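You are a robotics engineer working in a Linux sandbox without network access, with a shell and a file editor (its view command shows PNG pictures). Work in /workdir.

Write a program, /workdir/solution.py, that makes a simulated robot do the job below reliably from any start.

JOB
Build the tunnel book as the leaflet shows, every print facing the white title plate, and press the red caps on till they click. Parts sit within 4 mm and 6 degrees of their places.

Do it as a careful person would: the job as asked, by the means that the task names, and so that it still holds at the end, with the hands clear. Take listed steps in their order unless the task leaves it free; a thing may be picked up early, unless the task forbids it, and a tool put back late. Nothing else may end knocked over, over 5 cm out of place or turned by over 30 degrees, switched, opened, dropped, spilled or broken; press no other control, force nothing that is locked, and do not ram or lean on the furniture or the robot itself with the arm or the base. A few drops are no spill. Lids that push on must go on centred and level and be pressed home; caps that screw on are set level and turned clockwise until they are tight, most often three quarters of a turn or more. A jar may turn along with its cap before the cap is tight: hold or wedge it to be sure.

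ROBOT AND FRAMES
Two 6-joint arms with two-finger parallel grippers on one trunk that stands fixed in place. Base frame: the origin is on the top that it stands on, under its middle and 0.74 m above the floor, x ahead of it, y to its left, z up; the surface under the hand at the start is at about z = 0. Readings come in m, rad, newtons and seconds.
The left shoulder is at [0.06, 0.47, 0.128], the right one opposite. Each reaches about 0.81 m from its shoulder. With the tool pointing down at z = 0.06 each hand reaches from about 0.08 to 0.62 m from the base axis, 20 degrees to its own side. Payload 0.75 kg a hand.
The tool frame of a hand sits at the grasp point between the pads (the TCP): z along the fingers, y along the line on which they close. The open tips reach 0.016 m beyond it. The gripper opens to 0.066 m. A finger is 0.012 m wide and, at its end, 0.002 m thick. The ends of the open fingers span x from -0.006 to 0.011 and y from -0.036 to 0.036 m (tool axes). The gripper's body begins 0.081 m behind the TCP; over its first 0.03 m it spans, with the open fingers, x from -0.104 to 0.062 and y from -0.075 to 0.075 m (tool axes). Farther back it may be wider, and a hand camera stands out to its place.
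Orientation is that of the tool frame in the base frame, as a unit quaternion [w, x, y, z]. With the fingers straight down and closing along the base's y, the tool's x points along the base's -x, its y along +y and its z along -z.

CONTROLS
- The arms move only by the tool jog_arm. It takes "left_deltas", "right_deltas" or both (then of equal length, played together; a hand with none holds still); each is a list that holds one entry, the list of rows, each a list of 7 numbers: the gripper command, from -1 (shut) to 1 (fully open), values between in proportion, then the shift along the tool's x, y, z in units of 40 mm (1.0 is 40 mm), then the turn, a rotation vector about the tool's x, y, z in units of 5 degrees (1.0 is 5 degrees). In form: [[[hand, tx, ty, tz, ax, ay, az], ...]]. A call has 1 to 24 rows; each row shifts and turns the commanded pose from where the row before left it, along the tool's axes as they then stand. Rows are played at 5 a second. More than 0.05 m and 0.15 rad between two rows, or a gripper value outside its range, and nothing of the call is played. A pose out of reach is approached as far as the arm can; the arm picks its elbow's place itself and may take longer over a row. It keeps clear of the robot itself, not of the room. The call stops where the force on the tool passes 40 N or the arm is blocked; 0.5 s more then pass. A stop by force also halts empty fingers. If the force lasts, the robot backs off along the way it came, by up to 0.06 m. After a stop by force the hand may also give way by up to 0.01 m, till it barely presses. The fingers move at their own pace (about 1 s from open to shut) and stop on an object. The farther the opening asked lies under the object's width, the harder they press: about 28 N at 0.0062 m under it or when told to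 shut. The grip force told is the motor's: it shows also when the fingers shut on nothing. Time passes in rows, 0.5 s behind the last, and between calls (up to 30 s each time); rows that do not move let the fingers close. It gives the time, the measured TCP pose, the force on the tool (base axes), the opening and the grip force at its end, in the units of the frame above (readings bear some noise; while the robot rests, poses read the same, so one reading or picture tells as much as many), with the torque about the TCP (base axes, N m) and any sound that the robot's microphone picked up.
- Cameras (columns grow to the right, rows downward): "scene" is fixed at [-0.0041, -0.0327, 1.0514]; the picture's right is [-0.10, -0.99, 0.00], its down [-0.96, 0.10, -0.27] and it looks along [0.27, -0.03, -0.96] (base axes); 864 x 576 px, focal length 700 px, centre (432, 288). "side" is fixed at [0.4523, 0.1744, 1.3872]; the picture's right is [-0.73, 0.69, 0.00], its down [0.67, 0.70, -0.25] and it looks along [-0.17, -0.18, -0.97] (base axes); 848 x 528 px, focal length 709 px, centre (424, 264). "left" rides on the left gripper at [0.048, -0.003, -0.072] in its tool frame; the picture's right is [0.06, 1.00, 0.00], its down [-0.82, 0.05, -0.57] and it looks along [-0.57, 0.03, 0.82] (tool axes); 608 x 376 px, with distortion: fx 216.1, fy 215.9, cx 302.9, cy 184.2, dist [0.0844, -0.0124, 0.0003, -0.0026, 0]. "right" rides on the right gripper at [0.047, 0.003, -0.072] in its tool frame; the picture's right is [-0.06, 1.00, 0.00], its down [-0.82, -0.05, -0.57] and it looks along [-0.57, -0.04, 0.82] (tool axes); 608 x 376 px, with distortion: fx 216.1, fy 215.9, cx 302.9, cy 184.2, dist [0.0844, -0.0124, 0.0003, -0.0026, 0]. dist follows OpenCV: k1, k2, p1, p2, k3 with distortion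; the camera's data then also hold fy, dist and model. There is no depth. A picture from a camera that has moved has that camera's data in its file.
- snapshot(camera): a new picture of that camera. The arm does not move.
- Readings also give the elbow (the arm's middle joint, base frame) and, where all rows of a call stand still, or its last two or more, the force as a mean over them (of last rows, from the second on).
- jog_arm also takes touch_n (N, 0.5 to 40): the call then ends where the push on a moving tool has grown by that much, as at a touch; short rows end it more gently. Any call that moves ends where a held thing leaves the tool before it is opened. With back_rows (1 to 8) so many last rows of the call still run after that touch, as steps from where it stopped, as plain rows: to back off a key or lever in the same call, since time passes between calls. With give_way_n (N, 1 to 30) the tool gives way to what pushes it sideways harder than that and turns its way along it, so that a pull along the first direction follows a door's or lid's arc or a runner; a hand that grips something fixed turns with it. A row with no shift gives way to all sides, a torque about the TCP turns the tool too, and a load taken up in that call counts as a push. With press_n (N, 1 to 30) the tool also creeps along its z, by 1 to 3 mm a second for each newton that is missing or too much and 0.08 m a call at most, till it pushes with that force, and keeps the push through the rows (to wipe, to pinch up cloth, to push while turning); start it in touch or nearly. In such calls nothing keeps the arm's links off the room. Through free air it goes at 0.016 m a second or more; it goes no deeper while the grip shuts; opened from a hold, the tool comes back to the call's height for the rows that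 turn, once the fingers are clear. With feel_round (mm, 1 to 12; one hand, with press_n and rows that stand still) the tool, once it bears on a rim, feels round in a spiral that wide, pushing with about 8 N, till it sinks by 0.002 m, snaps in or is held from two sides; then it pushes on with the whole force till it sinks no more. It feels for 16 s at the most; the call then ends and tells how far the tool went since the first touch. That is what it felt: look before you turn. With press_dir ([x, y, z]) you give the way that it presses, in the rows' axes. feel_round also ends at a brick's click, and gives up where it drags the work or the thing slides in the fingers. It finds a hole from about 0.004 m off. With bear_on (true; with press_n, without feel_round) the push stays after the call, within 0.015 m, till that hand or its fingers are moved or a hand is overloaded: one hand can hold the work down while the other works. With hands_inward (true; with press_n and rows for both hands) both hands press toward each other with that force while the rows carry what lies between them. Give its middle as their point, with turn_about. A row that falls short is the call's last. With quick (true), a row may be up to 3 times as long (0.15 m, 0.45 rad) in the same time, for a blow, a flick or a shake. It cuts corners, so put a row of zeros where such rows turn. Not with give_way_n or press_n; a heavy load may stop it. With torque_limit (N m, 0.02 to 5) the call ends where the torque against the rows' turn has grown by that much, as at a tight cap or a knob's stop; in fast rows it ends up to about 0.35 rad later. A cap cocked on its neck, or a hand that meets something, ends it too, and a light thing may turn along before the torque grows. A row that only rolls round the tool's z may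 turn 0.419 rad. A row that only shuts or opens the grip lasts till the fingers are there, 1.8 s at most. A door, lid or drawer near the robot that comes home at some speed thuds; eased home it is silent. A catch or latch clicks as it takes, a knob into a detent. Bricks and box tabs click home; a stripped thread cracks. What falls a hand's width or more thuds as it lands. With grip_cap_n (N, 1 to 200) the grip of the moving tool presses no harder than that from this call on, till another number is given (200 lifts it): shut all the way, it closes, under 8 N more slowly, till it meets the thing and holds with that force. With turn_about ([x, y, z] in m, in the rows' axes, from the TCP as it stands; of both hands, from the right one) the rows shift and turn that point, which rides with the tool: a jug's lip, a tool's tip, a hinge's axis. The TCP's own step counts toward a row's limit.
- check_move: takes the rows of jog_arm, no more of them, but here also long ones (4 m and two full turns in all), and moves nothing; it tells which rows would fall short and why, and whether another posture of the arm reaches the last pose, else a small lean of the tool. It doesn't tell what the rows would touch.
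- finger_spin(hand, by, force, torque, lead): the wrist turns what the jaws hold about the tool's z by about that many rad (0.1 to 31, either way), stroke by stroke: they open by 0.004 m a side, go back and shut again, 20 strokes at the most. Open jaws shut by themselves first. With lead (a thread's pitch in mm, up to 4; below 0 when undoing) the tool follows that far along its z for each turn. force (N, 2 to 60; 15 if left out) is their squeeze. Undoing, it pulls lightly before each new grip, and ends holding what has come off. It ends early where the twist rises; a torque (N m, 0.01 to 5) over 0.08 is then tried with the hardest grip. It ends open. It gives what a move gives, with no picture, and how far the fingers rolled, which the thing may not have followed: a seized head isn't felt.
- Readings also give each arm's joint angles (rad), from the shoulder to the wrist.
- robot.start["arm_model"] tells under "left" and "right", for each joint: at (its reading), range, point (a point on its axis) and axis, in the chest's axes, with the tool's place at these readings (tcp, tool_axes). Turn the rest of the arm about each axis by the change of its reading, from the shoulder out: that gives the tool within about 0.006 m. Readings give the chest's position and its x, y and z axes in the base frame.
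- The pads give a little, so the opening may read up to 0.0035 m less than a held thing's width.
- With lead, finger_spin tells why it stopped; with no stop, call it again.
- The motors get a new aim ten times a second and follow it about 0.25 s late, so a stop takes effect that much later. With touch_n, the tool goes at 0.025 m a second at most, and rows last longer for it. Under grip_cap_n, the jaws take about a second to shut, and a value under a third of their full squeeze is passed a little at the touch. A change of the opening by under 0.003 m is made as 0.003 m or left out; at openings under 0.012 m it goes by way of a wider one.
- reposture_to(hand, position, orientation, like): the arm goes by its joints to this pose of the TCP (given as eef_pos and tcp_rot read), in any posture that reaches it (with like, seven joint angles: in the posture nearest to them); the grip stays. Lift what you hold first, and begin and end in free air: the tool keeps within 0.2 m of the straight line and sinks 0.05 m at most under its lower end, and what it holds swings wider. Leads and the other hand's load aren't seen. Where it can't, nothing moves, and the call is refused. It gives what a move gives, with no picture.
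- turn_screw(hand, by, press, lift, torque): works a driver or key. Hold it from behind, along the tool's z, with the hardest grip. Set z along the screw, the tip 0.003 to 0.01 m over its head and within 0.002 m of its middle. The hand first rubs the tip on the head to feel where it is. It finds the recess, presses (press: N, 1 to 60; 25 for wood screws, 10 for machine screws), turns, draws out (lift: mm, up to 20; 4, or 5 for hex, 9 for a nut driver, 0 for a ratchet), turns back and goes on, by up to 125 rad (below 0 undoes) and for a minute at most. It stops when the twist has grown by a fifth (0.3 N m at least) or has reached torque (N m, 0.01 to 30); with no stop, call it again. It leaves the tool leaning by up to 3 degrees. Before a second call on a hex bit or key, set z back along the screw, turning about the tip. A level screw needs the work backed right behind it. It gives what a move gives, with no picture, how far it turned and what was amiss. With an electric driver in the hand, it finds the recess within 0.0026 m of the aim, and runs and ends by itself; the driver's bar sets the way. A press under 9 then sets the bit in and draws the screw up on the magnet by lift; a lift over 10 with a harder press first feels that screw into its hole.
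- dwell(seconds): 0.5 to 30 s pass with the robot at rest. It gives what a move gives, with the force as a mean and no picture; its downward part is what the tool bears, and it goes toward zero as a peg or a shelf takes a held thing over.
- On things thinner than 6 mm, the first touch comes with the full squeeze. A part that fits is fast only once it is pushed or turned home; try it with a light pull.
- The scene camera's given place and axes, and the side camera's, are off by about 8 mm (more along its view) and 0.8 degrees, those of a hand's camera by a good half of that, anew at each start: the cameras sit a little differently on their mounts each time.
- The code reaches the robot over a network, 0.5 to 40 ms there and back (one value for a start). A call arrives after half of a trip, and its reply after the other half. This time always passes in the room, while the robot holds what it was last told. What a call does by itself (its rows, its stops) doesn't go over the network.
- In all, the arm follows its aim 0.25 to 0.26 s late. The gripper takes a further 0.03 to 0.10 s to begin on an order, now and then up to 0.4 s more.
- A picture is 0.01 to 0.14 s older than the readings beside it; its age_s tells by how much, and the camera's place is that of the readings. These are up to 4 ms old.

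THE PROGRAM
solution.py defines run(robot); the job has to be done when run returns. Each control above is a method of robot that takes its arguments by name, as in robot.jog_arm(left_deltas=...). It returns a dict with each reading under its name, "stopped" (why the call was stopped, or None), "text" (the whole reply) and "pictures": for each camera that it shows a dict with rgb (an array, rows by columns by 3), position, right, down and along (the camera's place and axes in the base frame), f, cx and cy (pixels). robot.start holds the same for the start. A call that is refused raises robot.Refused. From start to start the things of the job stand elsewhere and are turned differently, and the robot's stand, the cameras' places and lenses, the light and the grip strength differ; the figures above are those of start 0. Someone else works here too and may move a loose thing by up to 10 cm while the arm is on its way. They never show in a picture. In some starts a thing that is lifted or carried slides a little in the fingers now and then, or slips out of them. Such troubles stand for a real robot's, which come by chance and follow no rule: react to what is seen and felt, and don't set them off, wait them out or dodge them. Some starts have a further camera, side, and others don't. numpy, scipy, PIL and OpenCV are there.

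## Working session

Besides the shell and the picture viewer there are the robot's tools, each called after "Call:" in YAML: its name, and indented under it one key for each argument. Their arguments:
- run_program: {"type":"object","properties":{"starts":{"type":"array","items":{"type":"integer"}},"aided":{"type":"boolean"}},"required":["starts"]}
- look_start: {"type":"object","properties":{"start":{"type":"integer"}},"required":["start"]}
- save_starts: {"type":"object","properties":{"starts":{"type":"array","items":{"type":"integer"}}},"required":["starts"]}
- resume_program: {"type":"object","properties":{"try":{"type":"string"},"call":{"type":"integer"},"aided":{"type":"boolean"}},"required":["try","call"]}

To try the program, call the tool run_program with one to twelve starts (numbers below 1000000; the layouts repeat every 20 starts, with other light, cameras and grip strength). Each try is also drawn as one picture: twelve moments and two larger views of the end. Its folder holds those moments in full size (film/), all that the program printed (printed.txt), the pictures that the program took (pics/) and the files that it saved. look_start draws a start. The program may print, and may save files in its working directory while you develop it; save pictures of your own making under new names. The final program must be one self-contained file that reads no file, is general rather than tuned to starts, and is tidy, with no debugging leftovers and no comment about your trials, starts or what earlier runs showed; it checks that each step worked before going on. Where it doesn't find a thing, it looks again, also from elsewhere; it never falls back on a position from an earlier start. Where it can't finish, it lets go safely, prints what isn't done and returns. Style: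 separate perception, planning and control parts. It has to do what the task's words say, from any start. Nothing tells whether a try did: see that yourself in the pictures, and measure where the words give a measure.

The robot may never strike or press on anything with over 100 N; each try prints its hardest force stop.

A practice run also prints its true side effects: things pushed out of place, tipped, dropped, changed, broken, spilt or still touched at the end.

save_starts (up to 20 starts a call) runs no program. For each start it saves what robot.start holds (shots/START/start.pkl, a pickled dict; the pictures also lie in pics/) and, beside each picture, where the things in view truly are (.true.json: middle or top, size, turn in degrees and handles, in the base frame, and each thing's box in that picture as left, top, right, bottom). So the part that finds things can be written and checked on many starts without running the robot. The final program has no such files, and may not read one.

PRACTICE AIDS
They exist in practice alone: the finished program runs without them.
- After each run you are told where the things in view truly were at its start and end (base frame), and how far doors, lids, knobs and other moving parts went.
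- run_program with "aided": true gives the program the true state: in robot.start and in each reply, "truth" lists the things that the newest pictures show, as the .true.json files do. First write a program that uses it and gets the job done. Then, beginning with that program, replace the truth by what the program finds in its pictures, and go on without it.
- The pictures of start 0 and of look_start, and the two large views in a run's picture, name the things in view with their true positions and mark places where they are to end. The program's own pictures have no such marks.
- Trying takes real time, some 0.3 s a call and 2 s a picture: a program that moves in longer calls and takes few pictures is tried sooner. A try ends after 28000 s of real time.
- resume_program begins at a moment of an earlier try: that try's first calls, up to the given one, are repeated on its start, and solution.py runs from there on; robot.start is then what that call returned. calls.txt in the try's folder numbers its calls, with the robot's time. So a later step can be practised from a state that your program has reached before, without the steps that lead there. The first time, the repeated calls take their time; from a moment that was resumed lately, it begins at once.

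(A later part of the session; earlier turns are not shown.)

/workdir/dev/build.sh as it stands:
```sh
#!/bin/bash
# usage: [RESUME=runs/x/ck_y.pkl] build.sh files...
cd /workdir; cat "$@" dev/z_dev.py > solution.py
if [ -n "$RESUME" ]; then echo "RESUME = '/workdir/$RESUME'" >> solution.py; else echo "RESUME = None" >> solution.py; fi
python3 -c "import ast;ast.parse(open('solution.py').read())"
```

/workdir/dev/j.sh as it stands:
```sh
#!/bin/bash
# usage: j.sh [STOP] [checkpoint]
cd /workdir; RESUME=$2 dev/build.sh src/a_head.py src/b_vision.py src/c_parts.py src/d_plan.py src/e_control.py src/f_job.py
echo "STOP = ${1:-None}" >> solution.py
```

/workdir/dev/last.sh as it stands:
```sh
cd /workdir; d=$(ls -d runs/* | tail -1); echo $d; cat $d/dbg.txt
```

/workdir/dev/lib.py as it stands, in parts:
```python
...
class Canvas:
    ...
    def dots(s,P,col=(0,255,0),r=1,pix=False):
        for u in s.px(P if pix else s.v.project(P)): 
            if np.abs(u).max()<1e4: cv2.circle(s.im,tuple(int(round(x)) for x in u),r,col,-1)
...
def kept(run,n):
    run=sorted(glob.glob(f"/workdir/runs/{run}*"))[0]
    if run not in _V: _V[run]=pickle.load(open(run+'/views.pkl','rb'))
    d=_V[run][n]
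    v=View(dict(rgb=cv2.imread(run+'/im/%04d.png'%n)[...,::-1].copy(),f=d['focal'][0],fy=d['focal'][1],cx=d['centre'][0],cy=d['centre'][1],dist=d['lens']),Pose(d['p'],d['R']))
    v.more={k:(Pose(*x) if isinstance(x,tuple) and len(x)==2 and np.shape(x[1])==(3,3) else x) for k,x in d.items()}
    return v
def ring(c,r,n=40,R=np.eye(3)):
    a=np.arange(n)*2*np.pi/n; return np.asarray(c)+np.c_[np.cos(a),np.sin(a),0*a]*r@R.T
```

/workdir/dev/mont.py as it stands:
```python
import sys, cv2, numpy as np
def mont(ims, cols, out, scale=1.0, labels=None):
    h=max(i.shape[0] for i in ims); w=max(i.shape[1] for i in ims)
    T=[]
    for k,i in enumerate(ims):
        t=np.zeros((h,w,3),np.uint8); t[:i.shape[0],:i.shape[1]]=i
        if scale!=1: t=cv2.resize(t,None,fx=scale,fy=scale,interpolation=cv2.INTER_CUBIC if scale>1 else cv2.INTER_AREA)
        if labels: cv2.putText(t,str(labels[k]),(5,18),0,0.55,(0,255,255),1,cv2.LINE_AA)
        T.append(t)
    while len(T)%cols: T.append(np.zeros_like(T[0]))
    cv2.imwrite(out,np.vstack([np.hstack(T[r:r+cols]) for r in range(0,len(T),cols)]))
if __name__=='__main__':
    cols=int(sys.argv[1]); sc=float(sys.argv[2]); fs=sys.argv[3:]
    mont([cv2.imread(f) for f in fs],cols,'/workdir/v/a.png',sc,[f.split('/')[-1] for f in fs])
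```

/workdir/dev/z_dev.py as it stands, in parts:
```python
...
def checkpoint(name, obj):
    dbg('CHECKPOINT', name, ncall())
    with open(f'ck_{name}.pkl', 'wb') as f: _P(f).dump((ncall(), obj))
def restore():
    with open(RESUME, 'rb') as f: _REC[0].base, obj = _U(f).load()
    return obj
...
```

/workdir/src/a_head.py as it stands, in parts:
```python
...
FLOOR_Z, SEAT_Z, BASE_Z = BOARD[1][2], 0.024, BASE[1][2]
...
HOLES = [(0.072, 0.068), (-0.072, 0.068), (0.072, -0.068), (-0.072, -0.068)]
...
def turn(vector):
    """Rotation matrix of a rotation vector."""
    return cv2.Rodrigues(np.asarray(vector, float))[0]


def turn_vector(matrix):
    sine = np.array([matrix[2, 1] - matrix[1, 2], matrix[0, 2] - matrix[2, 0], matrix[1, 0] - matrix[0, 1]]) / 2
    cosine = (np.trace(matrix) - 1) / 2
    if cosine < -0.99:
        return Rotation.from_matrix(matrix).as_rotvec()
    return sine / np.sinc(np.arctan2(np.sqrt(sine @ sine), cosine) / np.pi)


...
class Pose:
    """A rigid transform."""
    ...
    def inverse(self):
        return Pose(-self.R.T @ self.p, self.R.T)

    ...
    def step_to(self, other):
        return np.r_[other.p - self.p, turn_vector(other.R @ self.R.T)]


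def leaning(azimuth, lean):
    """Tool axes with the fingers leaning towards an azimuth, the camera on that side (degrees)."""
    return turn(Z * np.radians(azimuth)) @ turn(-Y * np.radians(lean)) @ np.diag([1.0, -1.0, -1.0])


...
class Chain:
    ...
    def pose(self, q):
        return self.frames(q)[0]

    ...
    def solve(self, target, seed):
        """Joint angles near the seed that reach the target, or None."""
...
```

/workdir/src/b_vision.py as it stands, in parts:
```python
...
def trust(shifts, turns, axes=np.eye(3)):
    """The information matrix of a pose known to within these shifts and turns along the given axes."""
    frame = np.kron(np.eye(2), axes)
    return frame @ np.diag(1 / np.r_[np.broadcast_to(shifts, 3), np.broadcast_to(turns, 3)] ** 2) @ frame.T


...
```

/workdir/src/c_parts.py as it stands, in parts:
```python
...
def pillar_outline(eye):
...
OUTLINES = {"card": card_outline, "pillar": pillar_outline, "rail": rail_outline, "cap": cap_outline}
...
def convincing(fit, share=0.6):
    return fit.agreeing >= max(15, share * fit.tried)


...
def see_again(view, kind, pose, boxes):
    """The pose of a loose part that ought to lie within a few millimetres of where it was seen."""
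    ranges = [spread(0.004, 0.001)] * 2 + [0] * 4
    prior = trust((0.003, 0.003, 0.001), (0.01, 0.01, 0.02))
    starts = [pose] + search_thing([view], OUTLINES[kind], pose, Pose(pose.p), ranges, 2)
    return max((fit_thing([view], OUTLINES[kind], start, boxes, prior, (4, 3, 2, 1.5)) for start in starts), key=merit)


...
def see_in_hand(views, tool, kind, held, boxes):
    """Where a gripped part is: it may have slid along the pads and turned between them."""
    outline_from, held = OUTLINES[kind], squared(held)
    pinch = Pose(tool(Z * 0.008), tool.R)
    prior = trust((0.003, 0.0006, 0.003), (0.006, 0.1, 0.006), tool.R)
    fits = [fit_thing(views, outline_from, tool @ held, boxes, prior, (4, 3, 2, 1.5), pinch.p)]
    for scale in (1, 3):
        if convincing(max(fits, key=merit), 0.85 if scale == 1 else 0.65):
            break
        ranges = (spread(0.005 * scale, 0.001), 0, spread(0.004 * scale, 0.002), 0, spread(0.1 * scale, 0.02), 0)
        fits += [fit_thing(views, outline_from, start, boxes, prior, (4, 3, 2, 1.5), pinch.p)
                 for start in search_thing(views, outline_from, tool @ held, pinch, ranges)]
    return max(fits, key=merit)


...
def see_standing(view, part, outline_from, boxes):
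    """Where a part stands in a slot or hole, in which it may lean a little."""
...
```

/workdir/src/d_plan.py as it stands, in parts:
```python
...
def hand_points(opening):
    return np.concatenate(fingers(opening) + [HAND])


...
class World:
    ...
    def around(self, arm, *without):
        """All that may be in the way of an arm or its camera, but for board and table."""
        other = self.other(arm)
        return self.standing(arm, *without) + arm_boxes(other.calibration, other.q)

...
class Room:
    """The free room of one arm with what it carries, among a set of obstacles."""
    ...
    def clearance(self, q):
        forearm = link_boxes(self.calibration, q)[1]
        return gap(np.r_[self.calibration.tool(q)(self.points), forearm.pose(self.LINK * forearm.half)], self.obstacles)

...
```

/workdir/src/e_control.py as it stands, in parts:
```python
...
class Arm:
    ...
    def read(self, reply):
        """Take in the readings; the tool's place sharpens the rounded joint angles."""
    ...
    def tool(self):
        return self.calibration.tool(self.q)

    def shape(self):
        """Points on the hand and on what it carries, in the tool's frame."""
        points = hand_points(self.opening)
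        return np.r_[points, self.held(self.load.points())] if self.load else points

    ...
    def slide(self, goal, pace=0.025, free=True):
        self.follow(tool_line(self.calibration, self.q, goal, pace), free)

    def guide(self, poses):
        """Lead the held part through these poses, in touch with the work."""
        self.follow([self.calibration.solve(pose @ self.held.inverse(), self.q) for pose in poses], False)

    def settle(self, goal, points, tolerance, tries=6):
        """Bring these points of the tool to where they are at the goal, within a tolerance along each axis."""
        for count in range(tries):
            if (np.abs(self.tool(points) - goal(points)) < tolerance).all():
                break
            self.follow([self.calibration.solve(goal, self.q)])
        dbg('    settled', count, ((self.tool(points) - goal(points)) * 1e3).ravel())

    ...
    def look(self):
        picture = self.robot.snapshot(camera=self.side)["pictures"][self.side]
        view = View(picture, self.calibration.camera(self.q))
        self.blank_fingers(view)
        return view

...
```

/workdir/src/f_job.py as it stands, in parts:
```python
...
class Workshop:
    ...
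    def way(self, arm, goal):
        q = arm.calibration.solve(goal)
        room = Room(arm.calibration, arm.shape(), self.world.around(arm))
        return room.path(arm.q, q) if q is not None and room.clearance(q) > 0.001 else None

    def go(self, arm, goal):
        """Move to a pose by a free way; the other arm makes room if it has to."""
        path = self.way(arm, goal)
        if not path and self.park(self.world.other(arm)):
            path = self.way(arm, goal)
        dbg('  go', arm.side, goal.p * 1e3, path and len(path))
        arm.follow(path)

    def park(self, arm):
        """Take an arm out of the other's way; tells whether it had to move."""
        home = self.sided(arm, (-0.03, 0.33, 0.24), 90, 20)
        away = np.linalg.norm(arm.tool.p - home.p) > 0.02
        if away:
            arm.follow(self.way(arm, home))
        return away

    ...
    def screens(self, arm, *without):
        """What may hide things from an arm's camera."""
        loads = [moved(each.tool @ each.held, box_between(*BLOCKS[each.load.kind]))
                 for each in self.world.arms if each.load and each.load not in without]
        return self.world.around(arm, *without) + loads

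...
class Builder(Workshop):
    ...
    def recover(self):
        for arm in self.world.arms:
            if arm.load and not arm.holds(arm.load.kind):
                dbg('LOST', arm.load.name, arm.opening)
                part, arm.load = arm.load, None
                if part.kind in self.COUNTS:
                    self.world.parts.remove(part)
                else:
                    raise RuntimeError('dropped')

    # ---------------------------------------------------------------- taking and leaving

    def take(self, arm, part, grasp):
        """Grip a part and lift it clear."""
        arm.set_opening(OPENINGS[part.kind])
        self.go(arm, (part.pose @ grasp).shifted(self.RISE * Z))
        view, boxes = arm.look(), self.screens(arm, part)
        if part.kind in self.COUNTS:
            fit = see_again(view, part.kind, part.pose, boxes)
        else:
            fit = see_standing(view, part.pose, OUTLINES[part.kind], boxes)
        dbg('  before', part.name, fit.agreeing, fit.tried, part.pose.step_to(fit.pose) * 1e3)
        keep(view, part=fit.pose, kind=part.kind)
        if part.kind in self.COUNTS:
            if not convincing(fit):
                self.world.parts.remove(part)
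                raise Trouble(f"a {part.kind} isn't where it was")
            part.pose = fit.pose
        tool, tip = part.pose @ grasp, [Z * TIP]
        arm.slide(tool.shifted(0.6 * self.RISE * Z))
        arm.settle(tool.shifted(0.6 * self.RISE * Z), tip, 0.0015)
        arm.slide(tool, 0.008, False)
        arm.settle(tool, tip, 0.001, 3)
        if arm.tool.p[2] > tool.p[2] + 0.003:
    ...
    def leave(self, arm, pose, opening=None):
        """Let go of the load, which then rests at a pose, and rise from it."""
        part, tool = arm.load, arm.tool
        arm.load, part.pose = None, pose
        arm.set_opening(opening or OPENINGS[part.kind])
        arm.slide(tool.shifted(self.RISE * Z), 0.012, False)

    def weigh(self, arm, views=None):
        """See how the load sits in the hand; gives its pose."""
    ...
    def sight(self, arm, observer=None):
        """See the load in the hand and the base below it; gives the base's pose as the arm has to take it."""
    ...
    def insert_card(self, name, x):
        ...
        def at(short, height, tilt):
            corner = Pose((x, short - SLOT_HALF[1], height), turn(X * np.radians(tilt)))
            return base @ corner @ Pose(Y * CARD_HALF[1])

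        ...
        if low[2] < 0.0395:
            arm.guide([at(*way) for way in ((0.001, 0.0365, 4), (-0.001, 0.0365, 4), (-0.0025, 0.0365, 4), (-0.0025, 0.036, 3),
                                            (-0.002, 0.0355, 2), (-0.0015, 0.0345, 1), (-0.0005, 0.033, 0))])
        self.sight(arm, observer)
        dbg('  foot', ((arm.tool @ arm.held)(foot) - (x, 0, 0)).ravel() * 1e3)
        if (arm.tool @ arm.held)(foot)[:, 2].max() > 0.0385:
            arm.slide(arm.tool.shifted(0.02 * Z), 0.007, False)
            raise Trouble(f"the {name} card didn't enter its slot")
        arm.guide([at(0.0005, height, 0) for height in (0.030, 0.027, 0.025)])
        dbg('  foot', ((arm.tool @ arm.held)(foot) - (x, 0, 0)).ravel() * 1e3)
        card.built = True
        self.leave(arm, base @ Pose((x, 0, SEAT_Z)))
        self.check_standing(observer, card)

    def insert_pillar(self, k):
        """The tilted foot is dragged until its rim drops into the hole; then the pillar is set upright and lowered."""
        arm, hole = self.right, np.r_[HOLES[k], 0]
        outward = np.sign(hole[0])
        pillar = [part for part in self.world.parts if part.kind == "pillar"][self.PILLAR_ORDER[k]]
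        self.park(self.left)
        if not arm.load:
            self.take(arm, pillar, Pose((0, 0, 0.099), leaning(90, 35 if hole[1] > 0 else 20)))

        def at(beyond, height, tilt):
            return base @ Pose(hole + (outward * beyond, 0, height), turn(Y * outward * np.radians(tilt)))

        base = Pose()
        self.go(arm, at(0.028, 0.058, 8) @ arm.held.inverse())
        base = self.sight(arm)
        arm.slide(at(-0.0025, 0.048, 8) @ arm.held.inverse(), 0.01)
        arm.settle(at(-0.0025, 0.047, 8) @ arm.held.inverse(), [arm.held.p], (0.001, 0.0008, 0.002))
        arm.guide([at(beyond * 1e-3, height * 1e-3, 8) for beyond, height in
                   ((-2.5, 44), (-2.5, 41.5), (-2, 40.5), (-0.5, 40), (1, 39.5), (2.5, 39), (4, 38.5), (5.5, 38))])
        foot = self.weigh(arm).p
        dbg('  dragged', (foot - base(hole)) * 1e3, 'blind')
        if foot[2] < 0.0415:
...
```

Call:
resume_program:
  try: "runs/016_start1"
  call: 114
  aided: true

```text
start 1: the program ran to its end; ended at 353 s after 137 calls; force stops 0; side effects: none; picture: runs/017_start1/film.png
truly, at the start (base frame, m): black scene card middle [0.325, 0.25, 0.071], turned -90.0 degrees; green scene card middle [0.445, 0.25, 0.071], turned -90.0 degrees; teal scene card middle [0.245, 0.25, 0.071], turned -90.0 degrees; blue scene card middle [0.365, 0.25, 0.071], turned -90.0 degrees; purple scene card middle [0.285, 0.25, 0.071], turned -90.0 degrees; orange scene card middle [0.405, 0.25, 0.071], turned -90.0 degrees; pillar middle [0.255, -0.13, 0.08], turned 90.0 degrees; pillar middle [0.315, -0.13, 0.08], turned 90.0 degrees; pillar middle [0.375, -0.13, 0.08], turned 90.0 degrees; pillar middle [0.435, -0.13, 0.08], turned 90.0 degrees; top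 rail middle [0.345, -0.253, 0.023], turned -105.0 degrees; top rail middle [0.418, -0.335, 0.023], turned 98.0 degrees; red end cap middle [0.166, -0.232, 0.009], turned 78.0 degrees; red end cap middle [0.315, -0.192, 0.027], turned 90.0 degrees; red end cap middle [0.479, -0.182, 0.027], turned -34.0 degrees; red end cap middle [0.479, -0.038, 0.027], turned -51.0 degrees
truly, at the end (base frame, m): black scene card middle [0.28, 0.019, 0.077], turned -90.0 degrees; green scene card middle [0.305, 0.019, 0.077], turned -90.0 degrees; teal scene card middle [0.327, 0.02, 0.077], turned -90.0 degrees; blue scene card middle [0.348, 0.019, 0.077], turned -90.0 degrees; purple scene card middle [0.371, 0.019, 0.077], turned -90.0 degrees; orange scene card middle [0.393, 0.019, 0.077], turned -90.0 degrees; pillar middle [0.255, -0.13, 0.08], turned 90.0 degrees; pillar middle [0.315, -0.13, 0.08], turned 90.0 degrees; pillar middle [0.375, -0.13, 0.08], turned 90.0 degrees; pillar middle [0.435, -0.13, 0.08], turned 90.0 degrees; top rail middle [0.15, 0.032, 0.005], turned 0.0 degrees; top rail middle [0.418, -0.335, 0.023], turned 98.0 degrees; red end cap middle [0.166, -0.232, 0.009], turned 78.0 degrees; red end cap middle [0.315, -0.192, 0.027], turned 90.0 degrees; red end cap middle [0.479, -0.182, 0.027], turned -34.0 degrees; red end cap middle [0.148, -0.13, 0.009], turned -131.0 degrees
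```

```bash
cd /workdir; dev/last.sh | grep -v "  go " | cut -c1-150
```

```text
runs/017_start1
[114 0s] STEP 7 the orange card 0
[118 199s]   before orange 76 76 [ -2.8   0.1   0.1 -10.4  23.7   0.1]
[119 200s]     settled 0 [1.3 0.1 1.3]
[121 202s]     settled 1 [-0.7  0.7  0.5]
[122 203s]   gripped 1.90
[126 208s]   base [-0.1  0.1  0.2 -0.1  0.1  0.2]
[127 208s]   base seen [ 1.  -0.1  0.6  0.5  0.5 -2.8]
[127 208s]   in hand 67 75 [-0.6  1.2  0.5  4.7  1.1  2.6] at [53.5  1.9 61.8]
[130 211s]     settled 2 [-0.3 -0.1  0.8  0.  -0.1  0.8]
[131 212s]   corner [-0.   1.5 37.9]
[133 215s]   base [-0.1 -0.5  0.3 -0.3  0.3 -1.3]
[134 215s]   base seen [ 1.2 -0.5  0.7  1.   0.1 -5.6]
[134 215s]   in hand 57 61 [-0.1  0.3  0.   1.   1.4 -1.7] at [54.7 -0.2 29.8]
[134 215s]   foot [ -0.5 -55.2  29.6  -0.1  54.8  30. ]
[135 216s]   foot [  0.7 -56.   25.    0.2  54.   24.7]
[138 218s]   standing orange 42 42 [  1.   -1.2   0.7  -3.  -28.2  -2. ]
[138 218s] CHECKPOINT 8 138
[138 218s] STEP 8 the purple card 0
[140 222s]   before purple 74 76 [-1.5 -0.   0.2 -7.7 11.5  0.2]
[142 224s]     settled 1 [ 0.2  0.3 -0.3]
[146 228s]     settled 2 [ 0.  -1.   0.7]
[147 229s]   gripped 1.90
[151 236s]   base [ 0.2 -0.8  0.2 -0.2  0.  -2.3]
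[152 236s]   base seen [ 1.3 -0.4  0.7  0.9  0.2 -5.6]
[152 236s]   in hand 63 74 [-1.7  0.4  0.3  2.  14.4 -8.8] at [32.4  2.4 63.8]
[153 237s]     settled 0 [ 0.1 -0.7  1.9 -0.5 -0.7  1.3]
[154 239s]   corner [ 0.1  1.1 38.7]
[156 241s]   base [-0.2 -0.2  0.2 -0.2  0.3  1.2]
[157 241s]   base seen [ 1.3 -0.3  0.7  1.4  0.1 -5.1]
[157 241s]   in hand 55 63 [ 0.1  1.8  1.8  9.8 -0.3 -0.7] at [32.6  0.4 33.2]
[157 241s]   foot [ -0.8 -54.6  32.3  -0.   55.4  34.1]
[158 242s]   foot [  0.1 -56.1  26.7   0.4  53.9  26.6]
[161 245s]   standing purple 40 40 [ 0.5 -0.7  1.5 -8.6 13.4 -3.6]
[161 245s] CHECKPOINT 9 161
[161 245s] STEP 9 the blue card 0
[163 248s]   before blue 75 76 [-1.1 -0.   0.3 -8.   7.9  0.1]
[164 249s]     settled 0 [ 0.2  0.1 -0.9]
[165 250s]     settled 0 [-0.2  0.  -0.9]
[166 251s]   gripped 1.90
[170 258s]   base [-0.5 -0.9 -0.   0.2 -0.  -1.7]
[171 258s]   base seen [ 1.4 -0.3  0.7  1.3  0.3 -4.7]
[171 258s]   in hand 65 75 [-0.3  2.8 -0.8  7.2  0.3 -8.6] at [11.1  4.4 61.3]
[173 260s]     settled 1 [-0.4 -0.4  0.9 -0.  -0.3  0.8]
[174 261s]   corner [-0.3  1.5 38.3]
[176 263s]   base [-0.6 -1.   0.1 -0.   0.2 -1.6]
[177 263s]   base seen [ 1.4 -0.3  0.7  1.3  0.2 -5. ]
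[177 263s]   in hand 56 63 [ 0.3  2.8 -0.5 30.8 -3.7 -0.1] at [10.9  1.6 29.9]
[177 263s]   foot [ -0.1 -53.4  28.2  -0.1  56.6  31.6]
[178 265s]   foot [ -0.3 -54.5  23.4  -0.3  55.5  23.4]
[181 267s]   standing blue 36 39 [  0.6   0.6   1.9 -17.9   2.5 -17.3]
[181 267s] CHECKPOINT 10 181
[181 267s] STEP 10 the teal card 0
[183 271s]   before teal 76 76 [-0.6  0.1  0.3 -2.7  0.7 -0. ]
[185 272s]     settled 1 [-1.   0.3 -0.3]
[189 276s]     settled 2 [-0.1  0.9  0.4]
[190 277s]   gripped 2.20
[194 283s]   base [-0.  -0.9  0.1 -0.1  0.1 -0.4]
[195 283s]   base seen [ 1.5 -0.2  0.8  1.1  0.4 -5.1]
[195 283s]   in hand 68 78 [-0.8 -0.2  0.1 -0.4  2.6 -0.9] at [-10.6   3.2  59.7]
[198 286s]     settled 2 [ 0.1 -0.6 -1.2  0.1 -0.6 -1.2]
[199 287s]   corner [ 0.9  1.8 38.1]
[201 289s]   base [-0.1 -0.7  0.1 -0.   0.2  0.8]
[202 289s]   base seen [ 1.5 -0.2  0.8  1.2  0.4 -5. ]
[202 289s]   in hand 62 67 [ 0.1  1.4  0.5 10.  -0.8 -0.6] at [-11.3  -0.9  32.4]
[202 289s]   foot [ -0.3 -55.9  31.9  -0.3  54.1  33. ]
[203 291s]   foot [ -0.  -55.7  26.3   0.2  54.3  26.3]
[206 294s]   standing teal 46 48 [ 0.3  0.1  0.9 -4.6 -5.  -5.5]
[206 294s] CHECKPOINT 11 206
[206 294s] STEP 11 the green card 0
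[208 297s]   before green 66 76 [ -0.5  -0.1  -0.  -10.9   0.8   0.4]
[209 297s]     settled 0 [ 0.5 -0.1 -0.1]
[210 299s]     settled 0 [ 0.3 -0.8  0.8]
[211 300s]   gripped 2.20
[216 308s]   base [-0.1 -0.7  0.  -0.   0.1  0.9]
[217 308s]   base seen [ 1.6 -0.2  0.8  1.1  0.4 -5.4]
[217 308s]   in hand 67 74 [-0.5  0.2 -0.2 -0.9 -1.4  4.6] at [-34.6   2.7  62.4]
[218 309s]     settled 0 [ 0.1 -0.3  1.1 -0.2 -0.3  0.5]
[219 311s]   corner [ 0.1  2.7 37.2]
[221 313s]   base [-0.2 -0.9  0.1 -0.1  0.2  1.2]
[222 313s]   base seen [ 1.6 -0.1  0.8  1.   0.2 -5.1]
[222 313s]   in hand 61 64 [-0.5  3.3  1.  32.   6.1  2. ] at [-33.    0.3  33.2]
[222 313s]   foot [  0.4 -54.7  31.4  -0.3  55.2  35.1]
[223 314s]   foot [  3.  -57.5  25.4   2.3  52.5  24.9]
[226 317s]   standing green 45 49 [ 0.7 -0.9  1.1 -5.8 21.7 -2.7]
[226 317s] CHECKPOINT 12 226
[226 317s] STEP 12 the black card 0
[228 320s]   before black 70 76 [-0.3 -0.2  0.2 -8.8  1.4  0.5]
[229 321s]     settled 0 [1.2 0.1 0.5]
[233 324s]     settled 2 [ 0.4  0.4 -0.1]
[234 326s]   gripped 2.20
[238 333s]   base [-0.5 -1.1  0.1  0.   0.   1.1]
[239 333s]   base seen [ 1.8 -0.1  0.8  0.8  0.3 -5.2]
[239 333s]   in hand 64 76 [ -1.   -0.4   0.2 -10.    2.4   8. ] at [-55.7   1.8  62.5]
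[240 335s]     settled 0 [ 0.1 -0.9  0.9  0.7 -0.9  0.8]
[241 336s]   corner [ 0.2  1.2 36.1]
[243 338s]   base [-0.4 -0.9  0.1 -0.1  0.2  0.9]
[244 338s]   base seen [ 1.8 -0.1  0.8  0.8  0.2 -5. ]
[244 338s]   in hand 60 65 [ 0.2  3.3  0.4 38.8 -1.8  1. ] at [-54.8   0.3  32.4]
[244 338s]   foot [  0.3 -54.6  30.1   0.1  55.3  34.8]
[245 340s]   foot [  2.9 -57.7  25.4   1.9  52.3  24.8]
[248 342s]   standing black 44 49 [  1.   -0.3   0.7   3.7 -11.3  -9. ]
[248 342s] CHECKPOINT 13 248
```

```bash
cd /workdir; python3 - <<'E'
p='/workdir/src/f_job.py'; s=open(p).read()
s=s.replace('''        arm.guide([at(0.0005, height, 0) for height in (0.030, 0.027, 0.025)])
''','''        arm.guide([at(0.0006, height, 0) for height in (0.030, 0.028, 0.0265)])
        arm.settle(at(0.0006, 0.0265, 0) @ arm.held.inverse(), [np.zeros(3)], (0.001, 0.0015, 0.002), 3)
''')
s=s.replace('self.leave(arm, base @ Pose((x, 0, SEAT_Z)))','self.leave(arm, base @ Pose((x, 0, SEAT_Z)), 0.013)')
open(p,'w').write(s)
E
dev/j.sh None runs/017_start1/ck_13.pkl
```

```text
(no output)
```

Call:
resume_program:
  try: "runs/017_start1"
  call: 248
  aided: true

```text
start 1: the program ran to its end; ended at 361 s after 10 calls; force stops 0; side effects: tunnel pillar3 is still touched; picture: runs/018_start1/film.png
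truly, at the start (base frame, m): black scene card middle [0.325, 0.25, 0.071], turned -90.0 degrees; green scene card middle [0.445, 0.25, 0.071], turned -90.0 degrees; teal scene card middle [0.245, 0.25, 0.071], turned -90.0 degrees; blue scene card middle [0.365, 0.25, 0.071], turned -90.0 degrees; purple scene card middle [0.285, 0.25, 0.071], turned -90.0 degrees; orange scene card middle [0.405, 0.25, 0.071], turned -90.0 degrees; pillar middle [0.255, -0.13, 0.08], turned 90.0 degrees; pillar middle [0.315, -0.13, 0.08], turned 90.0 degrees; pillar middle [0.375, -0.13, 0.08], turned 90.0 degrees; pillar middle [0.435, -0.13, 0.08], turned 90.0 degrees; top rail middle [0.345, -0.253, 0.023], turned -105.0 degrees; top rail middle [0.418, -0.335, 0.023], turned 98.0 degrees; red end cap middle [0.166, -0.232, 0.009], turned 78.0 degrees; red end cap middle [0.315, -0.192, 0.027], turned 90.0 degrees; red end cap middle [0.479, -0.182, 0.027], turned -34.0 degrees; red end cap middle [0.479, -0.038, 0.027], turned -51.0 degrees
truly, at the end (base frame, m): black scene card middle [0.28, 0.019, 0.077], turned -90.0 degrees; green scene card middle [0.305, 0.019, 0.077], turned -90.0 degrees; teal scene card middle [0.327, 0.02, 0.077], turned -90.0 degrees; blue scene card middle [0.348, 0.019, 0.077], turned -90.0 degrees; purple scene card middle [0.371, 0.019, 0.077], turned -90.0 degrees; orange scene card middle [0.393, 0.019, 0.077], turned -90.0 degrees; pillar middle [0.255, -0.13, 0.08], turned 90.0 degrees; pillar middle [0.315, -0.13, 0.08], turned 90.0 degrees; pillar middle [0.375, -0.13, 0.08], turned 90.0 degrees; pillar middle [0.435, -0.13, 0.116], turned 90.0 degrees; top rail middle [0.15, 0.032, 0.005], turned 0.0 degrees; top rail middle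 [0.418, -0.335, 0.023], turned 98.0 degrees; red end cap middle [0.166, -0.232, 0.009], turned 78.0 degrees; red end cap middle [0.315, -0.192, 0.027], turned 90.0 degrees; red end cap middle [0.479, -0.182, 0.027], turned -34.0 degrees; red end cap middle [0.148, -0.13, 0.009], turned -131.0 degrees
Stopped: the right arm has no way there. Not done: pillar 1, pillar 2, pillar 3, pillar 4, rail 1, rail 2, cap 1, cap 2, cap 3, cap 4
```

```bash
cd /workdir; dev/last.sh | grep -v "  go \|CHECKP" | cut -c1-190
```

```text
runs/018_start1
[248 0s] STEP 13 pillar 1 0
[253 355s]   before pillar 41 86 [-0.1 -1.  -2.1 39.5 10.2  0.1]
[254 356s]     settled 0 [-1.3  0.   1.4]
[255 357s]     settled 0 [0.4 0.6 0. ]
[256 359s]   gripped 11.80
[258 361s] TROUBLE the right arm has no way there
[258 361s] STEP 13 pillar 1 1
[258 361s] TROUBLE the right arm has no way there
[258 361s] STEP 13 pillar 1 2
[258 361s] TROUBLE the right arm has no way there
[258 361s] STEP 13 pillar 1 3
[258 361s] TROUBLE the right arm has no way there
[258 361s] STEP 13 pillar 1 4
[258 361s] TROUBLE the right arm has no way there
```

```bash
cd /workdir; cat > dev/ck.py <<'E'
exec(open('/workdir/dev/lib.py').read())
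for _f in ('e_control','f_job'):
    exec(compile(open(f'/workdir/src/{_f}.py').read(), _f, 'exec'))
def dbg(*a): print(*a)
def keep(*a,**k): pass
class _U(pickle.Unpickler):
    def persistent_load(s,k): return None if k=='robot' else globals()[k[6:]]
def load(run,name):
    run=sorted(glob.glob(f"/workdir/runs/{run}*"))[0]
    return _U(open(f'{run}/ck_{name}.pkl','rb')).load()[1]
def show(run,ns,cols=2,scale=1.5,crop=None,out='a',gamma=0.8):
    ims=[]
    for n in ns:
        v=kept(run,n); c=Canvas(v,scale,crop,gamma)
        if 'part' in v.more:
            P=v.more['part']; c.dots(P(OUTLINES[v.more['kind']](P.inverse()(v.pose.p)).points),r=1 if scale>2 else 0)
        ims.append(c.im)
    mont(ims,cols,f'/workdir/v/{out}.png',1.0,ns)
E
cat > /tmp/t.py <<'E'
exec(open('/workdir/dev/ck.py').read())
B=load('018','t258'); arm=B.right
hole=np.r_[HOLES[0],0]
for beyond,tilt,h in ((0.028,8,0.058),(0.028,0,0.058),(0,8,0.047),(0,0,0.03)):
    g=Pose(hole+(beyond,0,h),turn(Y*np.radians(tilt)))@arm.held.inverse()
    q=arm.calibration.solve(g); print(g.p,q)
    if q is not None: print(Room(arm.calibration,arm.shape(),B.world.around(arm)).clearance(q))
print(arm.q)
show('018',[253],1,2)
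E
python3 /tmp/t.py
```

```text
[0.11 0.07 0.16] None
[0.1  0.07 0.16] None
[0.09 0.07 0.14] None
[0.07 0.07 0.13] [0.92 0.81 0.77 0.4  1.04 2.39]
-0.011999998387567495
[0.55 0.29 1.55 0.6  0.99 1.88]
```

View /workdir/v/a.png

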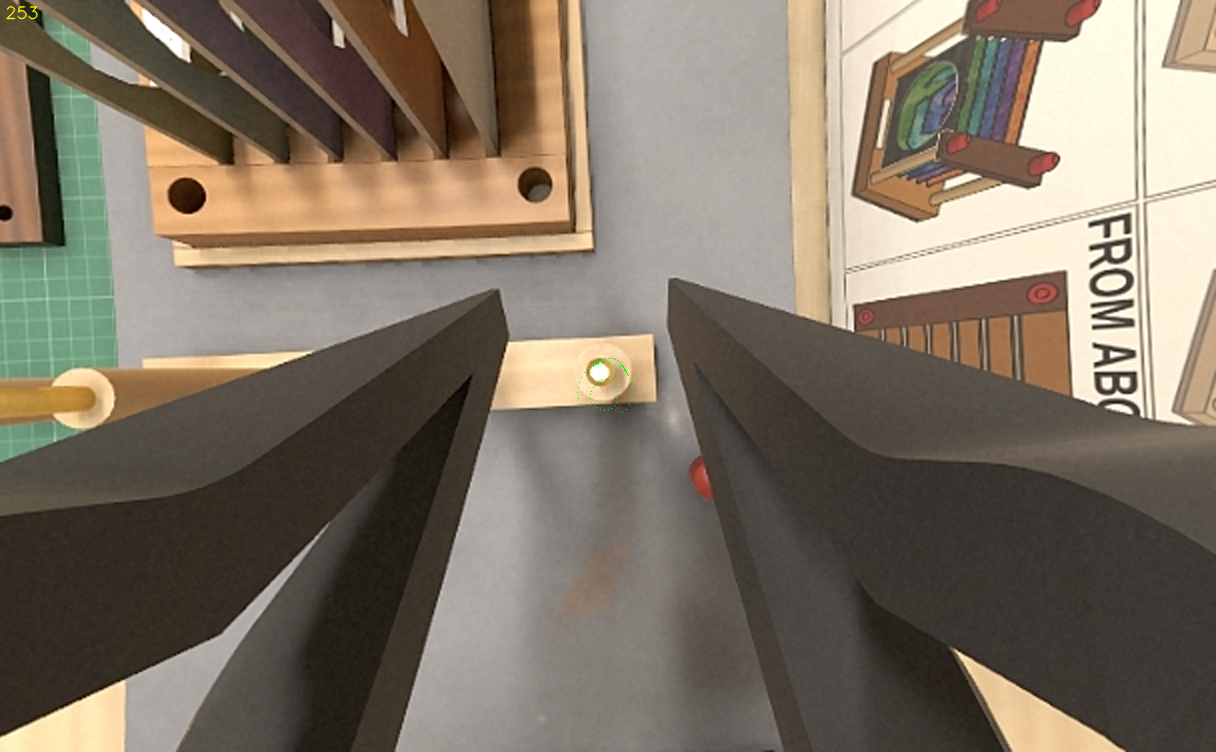

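```bash
cd /workdir; python3 - <<'E'
p='/workdir/src/f_job.py'; s=open(p).read()
s=s.replace('''        outward = np.sign(hole[0])
''','')
s=s.replace('''return base @ Pose(hole + (outward * beyond, 0, height), turn(Y * outward * np.radians(tilt)))''','''return base @ Pose(hole + (-beyond, 0, height), turn(-Y * np.radians(tilt)))''')
s=s.replace('''self.go(arm, at(0.028, 0.058, 8) @ arm.held.inverse())''','''self.go(arm, at(-0.026 * np.sign(hole[0]), 0.056, 8) @ arm.held.inverse())''')
s=s.replace('''        view, boxes = arm.look(), self.screens(arm, part)
        if part.kind in self.COUNTS:
            fit = see_again(view, part.kind, part.pose, boxes)
        else:
            fit = see_standing(view, part.pose, OUTLINES[part.kind], boxes)
        dbg('  before', part.name, fit.agreeing, fit.tried, part.pose.step_to(fit.pose) * 1e3)
        keep(view, part=fit.pose, kind=part.kind)
        if part.kind in self.COUNTS:
            if not convincing(fit):
''','''        if part.kind in self.COUNTS:
            view = arm.look()
            fit = see_again(view, part.kind, part.pose, self.screens(arm, part))
            dbg('  before', part.name, fit.agreeing, fit.tried, part.pose.step_to(fit.pose) * 1e3)
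            keep(view, part=fit.pose, kind=part.kind)
            if not convincing(fit):
''')
open(p,'w').write(s)
E
cat > /tmp/t.py <<'E'
exec(open('/workdir/dev/ck.py').read())
B=load('018','t258'); arm=B.right
hole=np.r_[HOLES[0],0]
for beyond,tilt,h in ((0.026,-8,0.056),(0,-8,0.047),(-0.005,-8,0.038),(0,0,0.03)):
    g=Pose(hole+(beyond,0,h),turn(Y*np.radians(tilt)))@arm.held.inverse()
    q=arm.calibration.solve(g); print(g.p,q)
    if q is not None: print(Room(arm.calibration,hand_points(arm.opening),B.world.around(arm)).clearance(q), B.way(arm,g) and len(B.way(arm,g)))
E
python3 /tmp/t.py; dev/j.sh None runs/017_start1/ck_13.pkl
```

```text
[0.08 0.07 0.15] [0.93 0.78 0.75 0.29 1.01 2.39]
0.023442955077048445 14
[0.06 0.07 0.14] [0.97 0.7  0.93 0.28 0.9  2.4 ]
0.00895109802970737 29
[0.05 0.07 0.14] [0.98 0.69 0.98 0.29 0.87 2.4 ]
0.004429217065269555 None
[0.07 0.07 0.13] [0.92 0.81 0.77 0.4  1.04 2.39]
0.001155353629969351 None
```

Call:
resume_program:
  try: "runs/017_start1"
  call: 248
  aided: true

```text
start 1: the program ran to its end; ended at 413 s after 59 calls; force stops 0; side effects: tunnel pillar3 is still touched; picture: runs/019_start1/film.png
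truly, at the start (base frame, m): black scene card middle [0.325, 0.25, 0.071], turned -90.0 degrees; green scene card middle [0.445, 0.25, 0.071], turned -90.0 degrees; teal scene card middle [0.245, 0.25, 0.071], turned -90.0 degrees; blue scene card middle [0.365, 0.25, 0.071], turned -90.0 degrees; purple scene card middle [0.285, 0.25, 0.071], turned -90.0 degrees; orange scene card middle [0.405, 0.25, 0.071], turned -90.0 degrees; pillar middle [0.255, -0.13, 0.08], turned 90.0 degrees; pillar middle [0.315, -0.13, 0.08], turned 90.0 degrees; pillar middle [0.375, -0.13, 0.08], turned 90.0 degrees; pillar middle [0.435, -0.13, 0.08], turned 90.0 degrees; top rail middle [0.345, -0.253, 0.023], turned -105.0 degrees; top rail middle [0.418, -0.335, 0.023], turned 98.0 degrees; red end cap middle [0.166, -0.232, 0.009], turned 78.0 degrees; red end cap middle [0.315, -0.192, 0.027], turned 90.0 degrees; red end cap middle [0.479, -0.182, 0.027], turned -34.0 degrees; red end cap middle [0.479, -0.038, 0.027], turned -51.0 degrees
truly, at the end (base frame, m): black scene card middle [0.28, 0.019, 0.077], turned -90.0 degrees; green scene card middle [0.304, 0.019, 0.077], turned -90.0 degrees; teal scene card middle [0.326, 0.02, 0.077], turned -90.0 degrees; blue scene card middle [0.348, 0.019, 0.077], turned -90.0 degrees; purple scene card middle [0.37, 0.019, 0.077], turned -90.0 degrees; orange scene card middle [0.392, 0.019, 0.077], turned -90.0 degrees; pillar middle [0.255, -0.13, 0.08], turned 90.0 degrees; pillar middle [0.315, -0.13, 0.08], turned 90.0 degrees; pillar middle [0.375, -0.13, 0.08], turned 90.0 degrees; pillar middle [0.411, 0.088, 0.133], turned 92.0 degrees; top rail middle [0.15, 0.032, 0.005], turned 0.0 degrees; top rail middle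 [0.418, -0.335, 0.023], turned 98.0 degrees; red end cap middle [0.166, -0.232, 0.009], turned 78.0 degrees; red end cap middle [0.315, -0.192, 0.027], turned 90.0 degrees; red end cap middle [0.479, -0.182, 0.027], turned -34.0 degrees; red end cap middle [0.148, -0.13, 0.009], turned -131.0 degrees
Stopped: a pillar didn't enter its hole. Not done: pillar 1, pillar 2, pillar 3, pillar 4, rail 1, rail 2, cap 1, cap 2, cap 3, cap 4
```

```bash
cd /workdir; dev/last.sh | grep -v "  go \|CHECKP" | cut -c1-190
```

```text
runs/019_start1
[248 0s] STEP 13 pillar 1 0
[254 356s]     settled 1 [-0.5 -0.3 -0.2]
[258 360s]     settled 2 [ 1.2  0.1 -1.2]
[259 362s]   gripped 12.20
[263 367s]   base [ 0.7 -0.6  0.2 -0.1  0.2 -1.2]
[263 367s]   in hand 25 29 [ 0.   1.3  1.4 14.   0.5  2.2] at [99.2 68.7 63. ]
[267 371s]     settled 3 [-0.5  0.3 -0.8]
[269 373s]   in hand 26 28 [-0.5 -0.5 -0.7 -0.6 -2.1 -0.4] at [68.8 67.1 40.3]
[269 373s]   dragged [-4.  -0.2 40.1] blind
[271 375s]   in hand 22 25 [ -0.1  -1.9   0.6 -17.3  -0.3  -0.2] at [73.7 67.9 43. ]
[271 375s]   upright [ 0.9  0.6 42.8]
[272 376s] TROUBLE a pillar didn't enter its hole
[272 376s] STEP 13 pillar 1 1
[274 378s]   base [ 0.4 -0.4  0.3 -0.1  0.2 -1.9]
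[274 378s]   in hand 23 25 [ 0.  -0.8 -0.4 -6.7  0.3 -1. ] at [97.8 68.1 55.4]
[275 380s]     settled 0 [ 0.  -0.7  0.9]
[277 382s]   in hand 23 26 [ -0.   -1.    0.  -11.1  -0.3  -1.6] at [67.6 66.2 41. ]
[277 382s]   dragged [-4.9 -1.2 40.7] blind
[279 384s]   in hand 23 26 [ 0.   3.4  0.9 31.7  0.3  0.4] at [73.4 71.6 43.6]
[279 384s]   upright [ 0.8  4.2 43.3]
[280 385s] TROUBLE a pillar didn't enter its hole
[280 385s] STEP 13 pillar 1 2
[282 387s]   base [ 0.5 -0.7  0.2 -0.1  0.2 -1.2]
[282 387s]   in hand 23 25 [ 0.1 -1.1 -0.8 -9.6 -0.2 -1.3] at [97.1 67.6 56.2]
[284 389s]     settled 1 [-0.   0.6  0.7]
[286 391s]   in hand 24 27 [-0.1 -1.   0.3 -7.4 -0.3 -1.1] at [67.9 66.5 40. ]
[286 391s]   dragged [-4.8 -0.7 39.7] blind
[288 393s]   in hand 22 26 [0.  0.9 0.2 8.3 0.2 0. ] at [73.2 69.5 43.2]
[288 393s]   upright [ 0.6  2.4 43. ]
[289 395s] TROUBLE a pillar didn't enter its hole
[289 395s] STEP 13 pillar 1 3
[291 396s]   base [ 0.5 -0.4  0.3 -0.1  0.2 -2. ]
[291 396s]   in hand 22 25 [ 0.1  0.2 -0.2  2.5  0.3  0.4] at [98.3 69.3 55.4]
[292 397s]     settled 0 [ 0.2 -0.  -0.2]
[294 400s]   in hand 25 26 [-0.1 -1.  -0.1 -5.6 -0.7 -0.9] at [68.  65.5 38.9]
[294 400s]   dragged [-4.7 -1.9 38.5] blind
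[296 402s]   in hand 23 27 [ 0.1  0.3 -0.1  2.5  0.6  0.1] at [73.3 69.  42.4]
[296 402s]   upright [ 0.7  1.5 42.1]
[297 403s] TROUBLE a pillar didn't enter its hole
[297 403s] STEP 13 pillar 1 4
[299 405s]   base [ 0.2 -0.6  0.4 -0.1  0.1 -1.9]
[299 405s]   in hand 23 26 [-0.  -0.8  0.3 -7.4 -0.4 -1. ] at [98.  66.9 56.2]
[302 408s]     settled 2 [-0.3  0.5 -0. ]
[304 410s]   in hand 24 27 [-0.  -0.7 -0.1 -6.5 -0.1 -0.9] at [68.2 65.6 39.8]
[304 410s]   dragged [-4.2 -1.6 39.5] blind
[306 412s]   in hand 23 26 [ 0.1 -0.9  0.1 -9.5  0.2 -0.1] at [73.9 67.1 42.9]
[306 412s]   upright [ 1.6 -0.1 42.5]
[307 413s] TROUBLE a pillar didn't enter its hole
```

```bash
cd /workdir; cat > /tmp/t.py <<'E'
exec(open('/workdir/dev/ck.py').read())
ims=[]
for n in (263,269,271):
    v=kept('019',n); c=Canvas(v,3,(230,110,390,260),0.8); P=v.more['part']
    c.dots(P(pillar_outline(P.inverse()(v.pose.p)).points)); c.dots(ring((0.0727,0.0674,0.042),0.00705,20),(255,0,0)); ims.append(c.im)
mont(ims,3,'/workdir/v/a.png')
d=pickle.load(open('/workdir/runs/019_start1/log.pkl','rb'))
for k in range(264,273):
    e=d['log'][k-1-d['base']]
    if e['name']=='jog_arm': o=e['out']; print(k,o['right_joint angles'],o['right_eef_pos'],o['right_ft_force'],o['right_opening'])
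E
python3 /tmp/t.py
```

```text
264 [0.969, 0.721, 0.0, 0.894, 0.267, 0.934, 2.41] [0.3958, 0.0932, 0.1401] [8.2, 12.2, -0.7] 0.0122
265 [0.97, 0.721, 0.0, 0.894, 0.267, 0.935, 2.416] [0.3948, 0.0932, 0.1411] [13.3, 18.4, -0.4] 0.0122
266 [0.972, 0.719, 0.0, 0.892, 0.26, 0.946, 2.421] [0.3939, 0.0923, 0.1417] [1.0, -0.1, -6.7] 0.0122
267 [0.972, 0.717, 0.0, 0.89, 0.264, 0.939, 2.423] [0.394, 0.0938, 0.1441] [14.2, 18.8, 0.8] 0.0122
268 [0.984, 0.689, 0.0, 0.963, 0.258, 0.88, 2.421] [0.3872, 0.0932, 0.1386] [15.7, 20.5, 1.5] 0.0122
270 [0.923, 0.813, 0.0, 0.723, 0.38, 1.077, 2.416] [0.4061, 0.0946, 0.1409] [-14.7, -17.7, -1.8] 0.0118
272 [0.923, 0.817, 0.0, 0.627, 0.363, 1.15, 2.45] [0.4058, 0.0953, 0.1695] [-15.4, -21.5, -6.2] 0.0118
```

View /workdir/v/a.png

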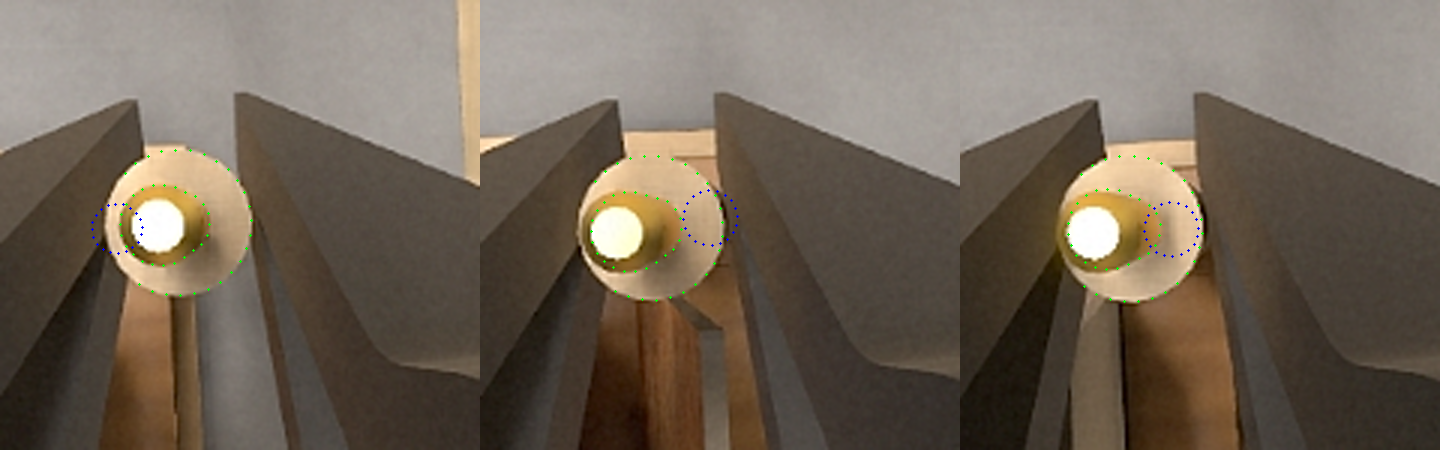

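```bash
cd /workdir; python3 - <<'E'
p='/workdir/src/c_parts.py'; s=open(p).read()
s=s.replace('''    prior = trust((0.003, 0.0006, 0.003), (0.006, 0.1, 0.006), tool.R)
''','''    prior = trust((0.003, 0.0006, 0.003), (0.02, 0.1, 0.01), tool.R)
''')
open(p,'w').write(s)
E
cat > dev/x6.py <<'E'

def run(robot):
    self = restore(); arm = self.right
    pillar = [part for part in self.world.parts if part.kind == "pillar"][2]
    self.park(self.left)
    self.take(arm, pillar, Pose((0, 0, 0.078), leaning(90, 20)))
    checkpoint('held', self)
    for k in (3, 2):
      hole = np.r_[HOLES[k], 0]; s = np.sign(hole[0])
      for n, (ex, ey) in enumerate(((0, 0), (0, 1.5), (0, -1.5), (1.5, 0), (-1.5, 0), (1, 1), (-1, -1))):
        e = np.array([ex, ey, 0]) * 1e-3
        def at(beyond, height, tilt): return base @ Pose(hole + e + (s * beyond * 1e-3, 0, height * 1e-3), turn(Y * s * np.radians(tilt)))
        def report(tag):
            held = arm.held; blind = (arm.tool @ held).p; P = self.weigh(arm); arm.held = held
            dbg('>>', tag, (P.p - base(hole)) * 1e3, np.degrees(turn_vector(P.R))[:2], 'blind', (blind - base(hole)) * 1e3); return P
        base = Pose()
        g = at(18, 56, 8) @ arm.held.inverse()
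        self.go(arm, g) if n == 0 else arm.slide(g, 0.012)
        base = self.sight(arm)
        dbg('>> TRIAL', k, ex, ey, arm.held.p * 1e3)
        arm.slide(at(-2.5, 48, 8) @ arm.held.inverse(), 0.01)
        arm.settle(at(-2.5, 47, 8) @ arm.held.inverse(), [arm.held.p], (0.001, 0.0008, 0.002))
        arm.guide([at(b, h, 8) for b, h in ((-2.5, 44), (-2.5, 42), (-2, 41), (-0.5, 40.5), (1, 40), (2.5, 40), (4, 39.5), (5.5, 39), (6, 37))])
        report('dragged')
        arm.guide([at(*w) for w in ((5.5, 36, 6), (5, 35, 4), (4, 34, 2), (3, 33, 0), (1, 32, 0))])
        P = report('upright')
        arm.guide([Pose((*P.p[:2], z), P.R) for z in np.linspace(P.p[2], 0.052, 4)[1:]])
E
RESUME=runs/017_start1/ck_13.pkl dev/build.sh src/[a-f]_*.py dev/x6.py
```

```text
(no output)
```

Call:
resume_program:
  try: "runs/017_start1"
  call: 248
  aided: true

```text
start 1: the program ran to its end; ended at 512 s after 144 calls; force stops 0; side effects: tunnel pillar2 is still touched; picture: runs/020_start1/film.png
truly, at the start (base frame, m): black scene card middle [0.325, 0.25, 0.071], turned -90.0 degrees; green scene card middle [0.445, 0.25, 0.071], turned -90.0 degrees; teal scene card middle [0.245, 0.25, 0.071], turned -90.0 degrees; blue scene card middle [0.365, 0.25, 0.071], turned -90.0 degrees; purple scene card middle [0.285, 0.25, 0.071], turned -90.0 degrees; orange scene card middle [0.405, 0.25, 0.071], turned -90.0 degrees; pillar middle [0.255, -0.13, 0.08], turned 90.0 degrees; pillar middle [0.315, -0.13, 0.08], turned 90.0 degrees; pillar middle [0.375, -0.13, 0.08], turned 90.0 degrees; pillar middle [0.435, -0.13, 0.08], turned 90.0 degrees; top rail middle [0.345, -0.253, 0.023], turned -105.0 degrees; top rail middle [0.418, -0.335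, 0.023], turned 98.0 degrees; red end cap middle [0.166, -0.232, 0.009], turned 78.0 degrees; red end cap middle [0.315, -0.192, 0.027], turned 90.0 degrees; red end cap middle [0.479, -0.182, 0.027], turned -34.0 degrees; red end cap middle [0.479, -0.038, 0.027], turned -51.0 degrees
truly, at the end (base frame, m): black scene card middle [0.282, 0.02, 0.077], turned -90.0 degrees; green scene card middle [0.304, 0.019, 0.077], turned -90.0 degrees; teal scene card middle [0.326, 0.02, 0.077], turned -90.0 degrees; blue scene card middle [0.346, 0.019, 0.077], turned -90.0 degrees; purple scene card middle [0.37, 0.019, 0.077], turned -90.0 degrees; orange scene card middle [0.39, 0.019, 0.077], turned -90.0 degrees; pillar middle [0.255, -0.13, 0.08], turned 90.0 degrees; pillar middle [0.315, -0.13, 0.08], turned 90.0 degrees; pillar middle [0.406, -0.05, 0.113], turned 101.0 degrees; pillar middle [0.435, -0.13, 0.08], turned 90.0 degrees; top rail middle [0.15, 0.032, 0.005], turned 0.0 degrees; top rail middle [0.418, -0.335, 0.023], turned 98.0 degrees; red end cap middle [0.166, -0.232, 0.009], turned 78.0 degrees; red end cap middle [0.315, -0.192, 0.027], turned 90.0 degrees; red end cap middle [0.479, -0.182, 0.027], turned -34.0 degrees; red end cap middle [0.148, -0.13, 0.009], turned -131.0 degrees
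```

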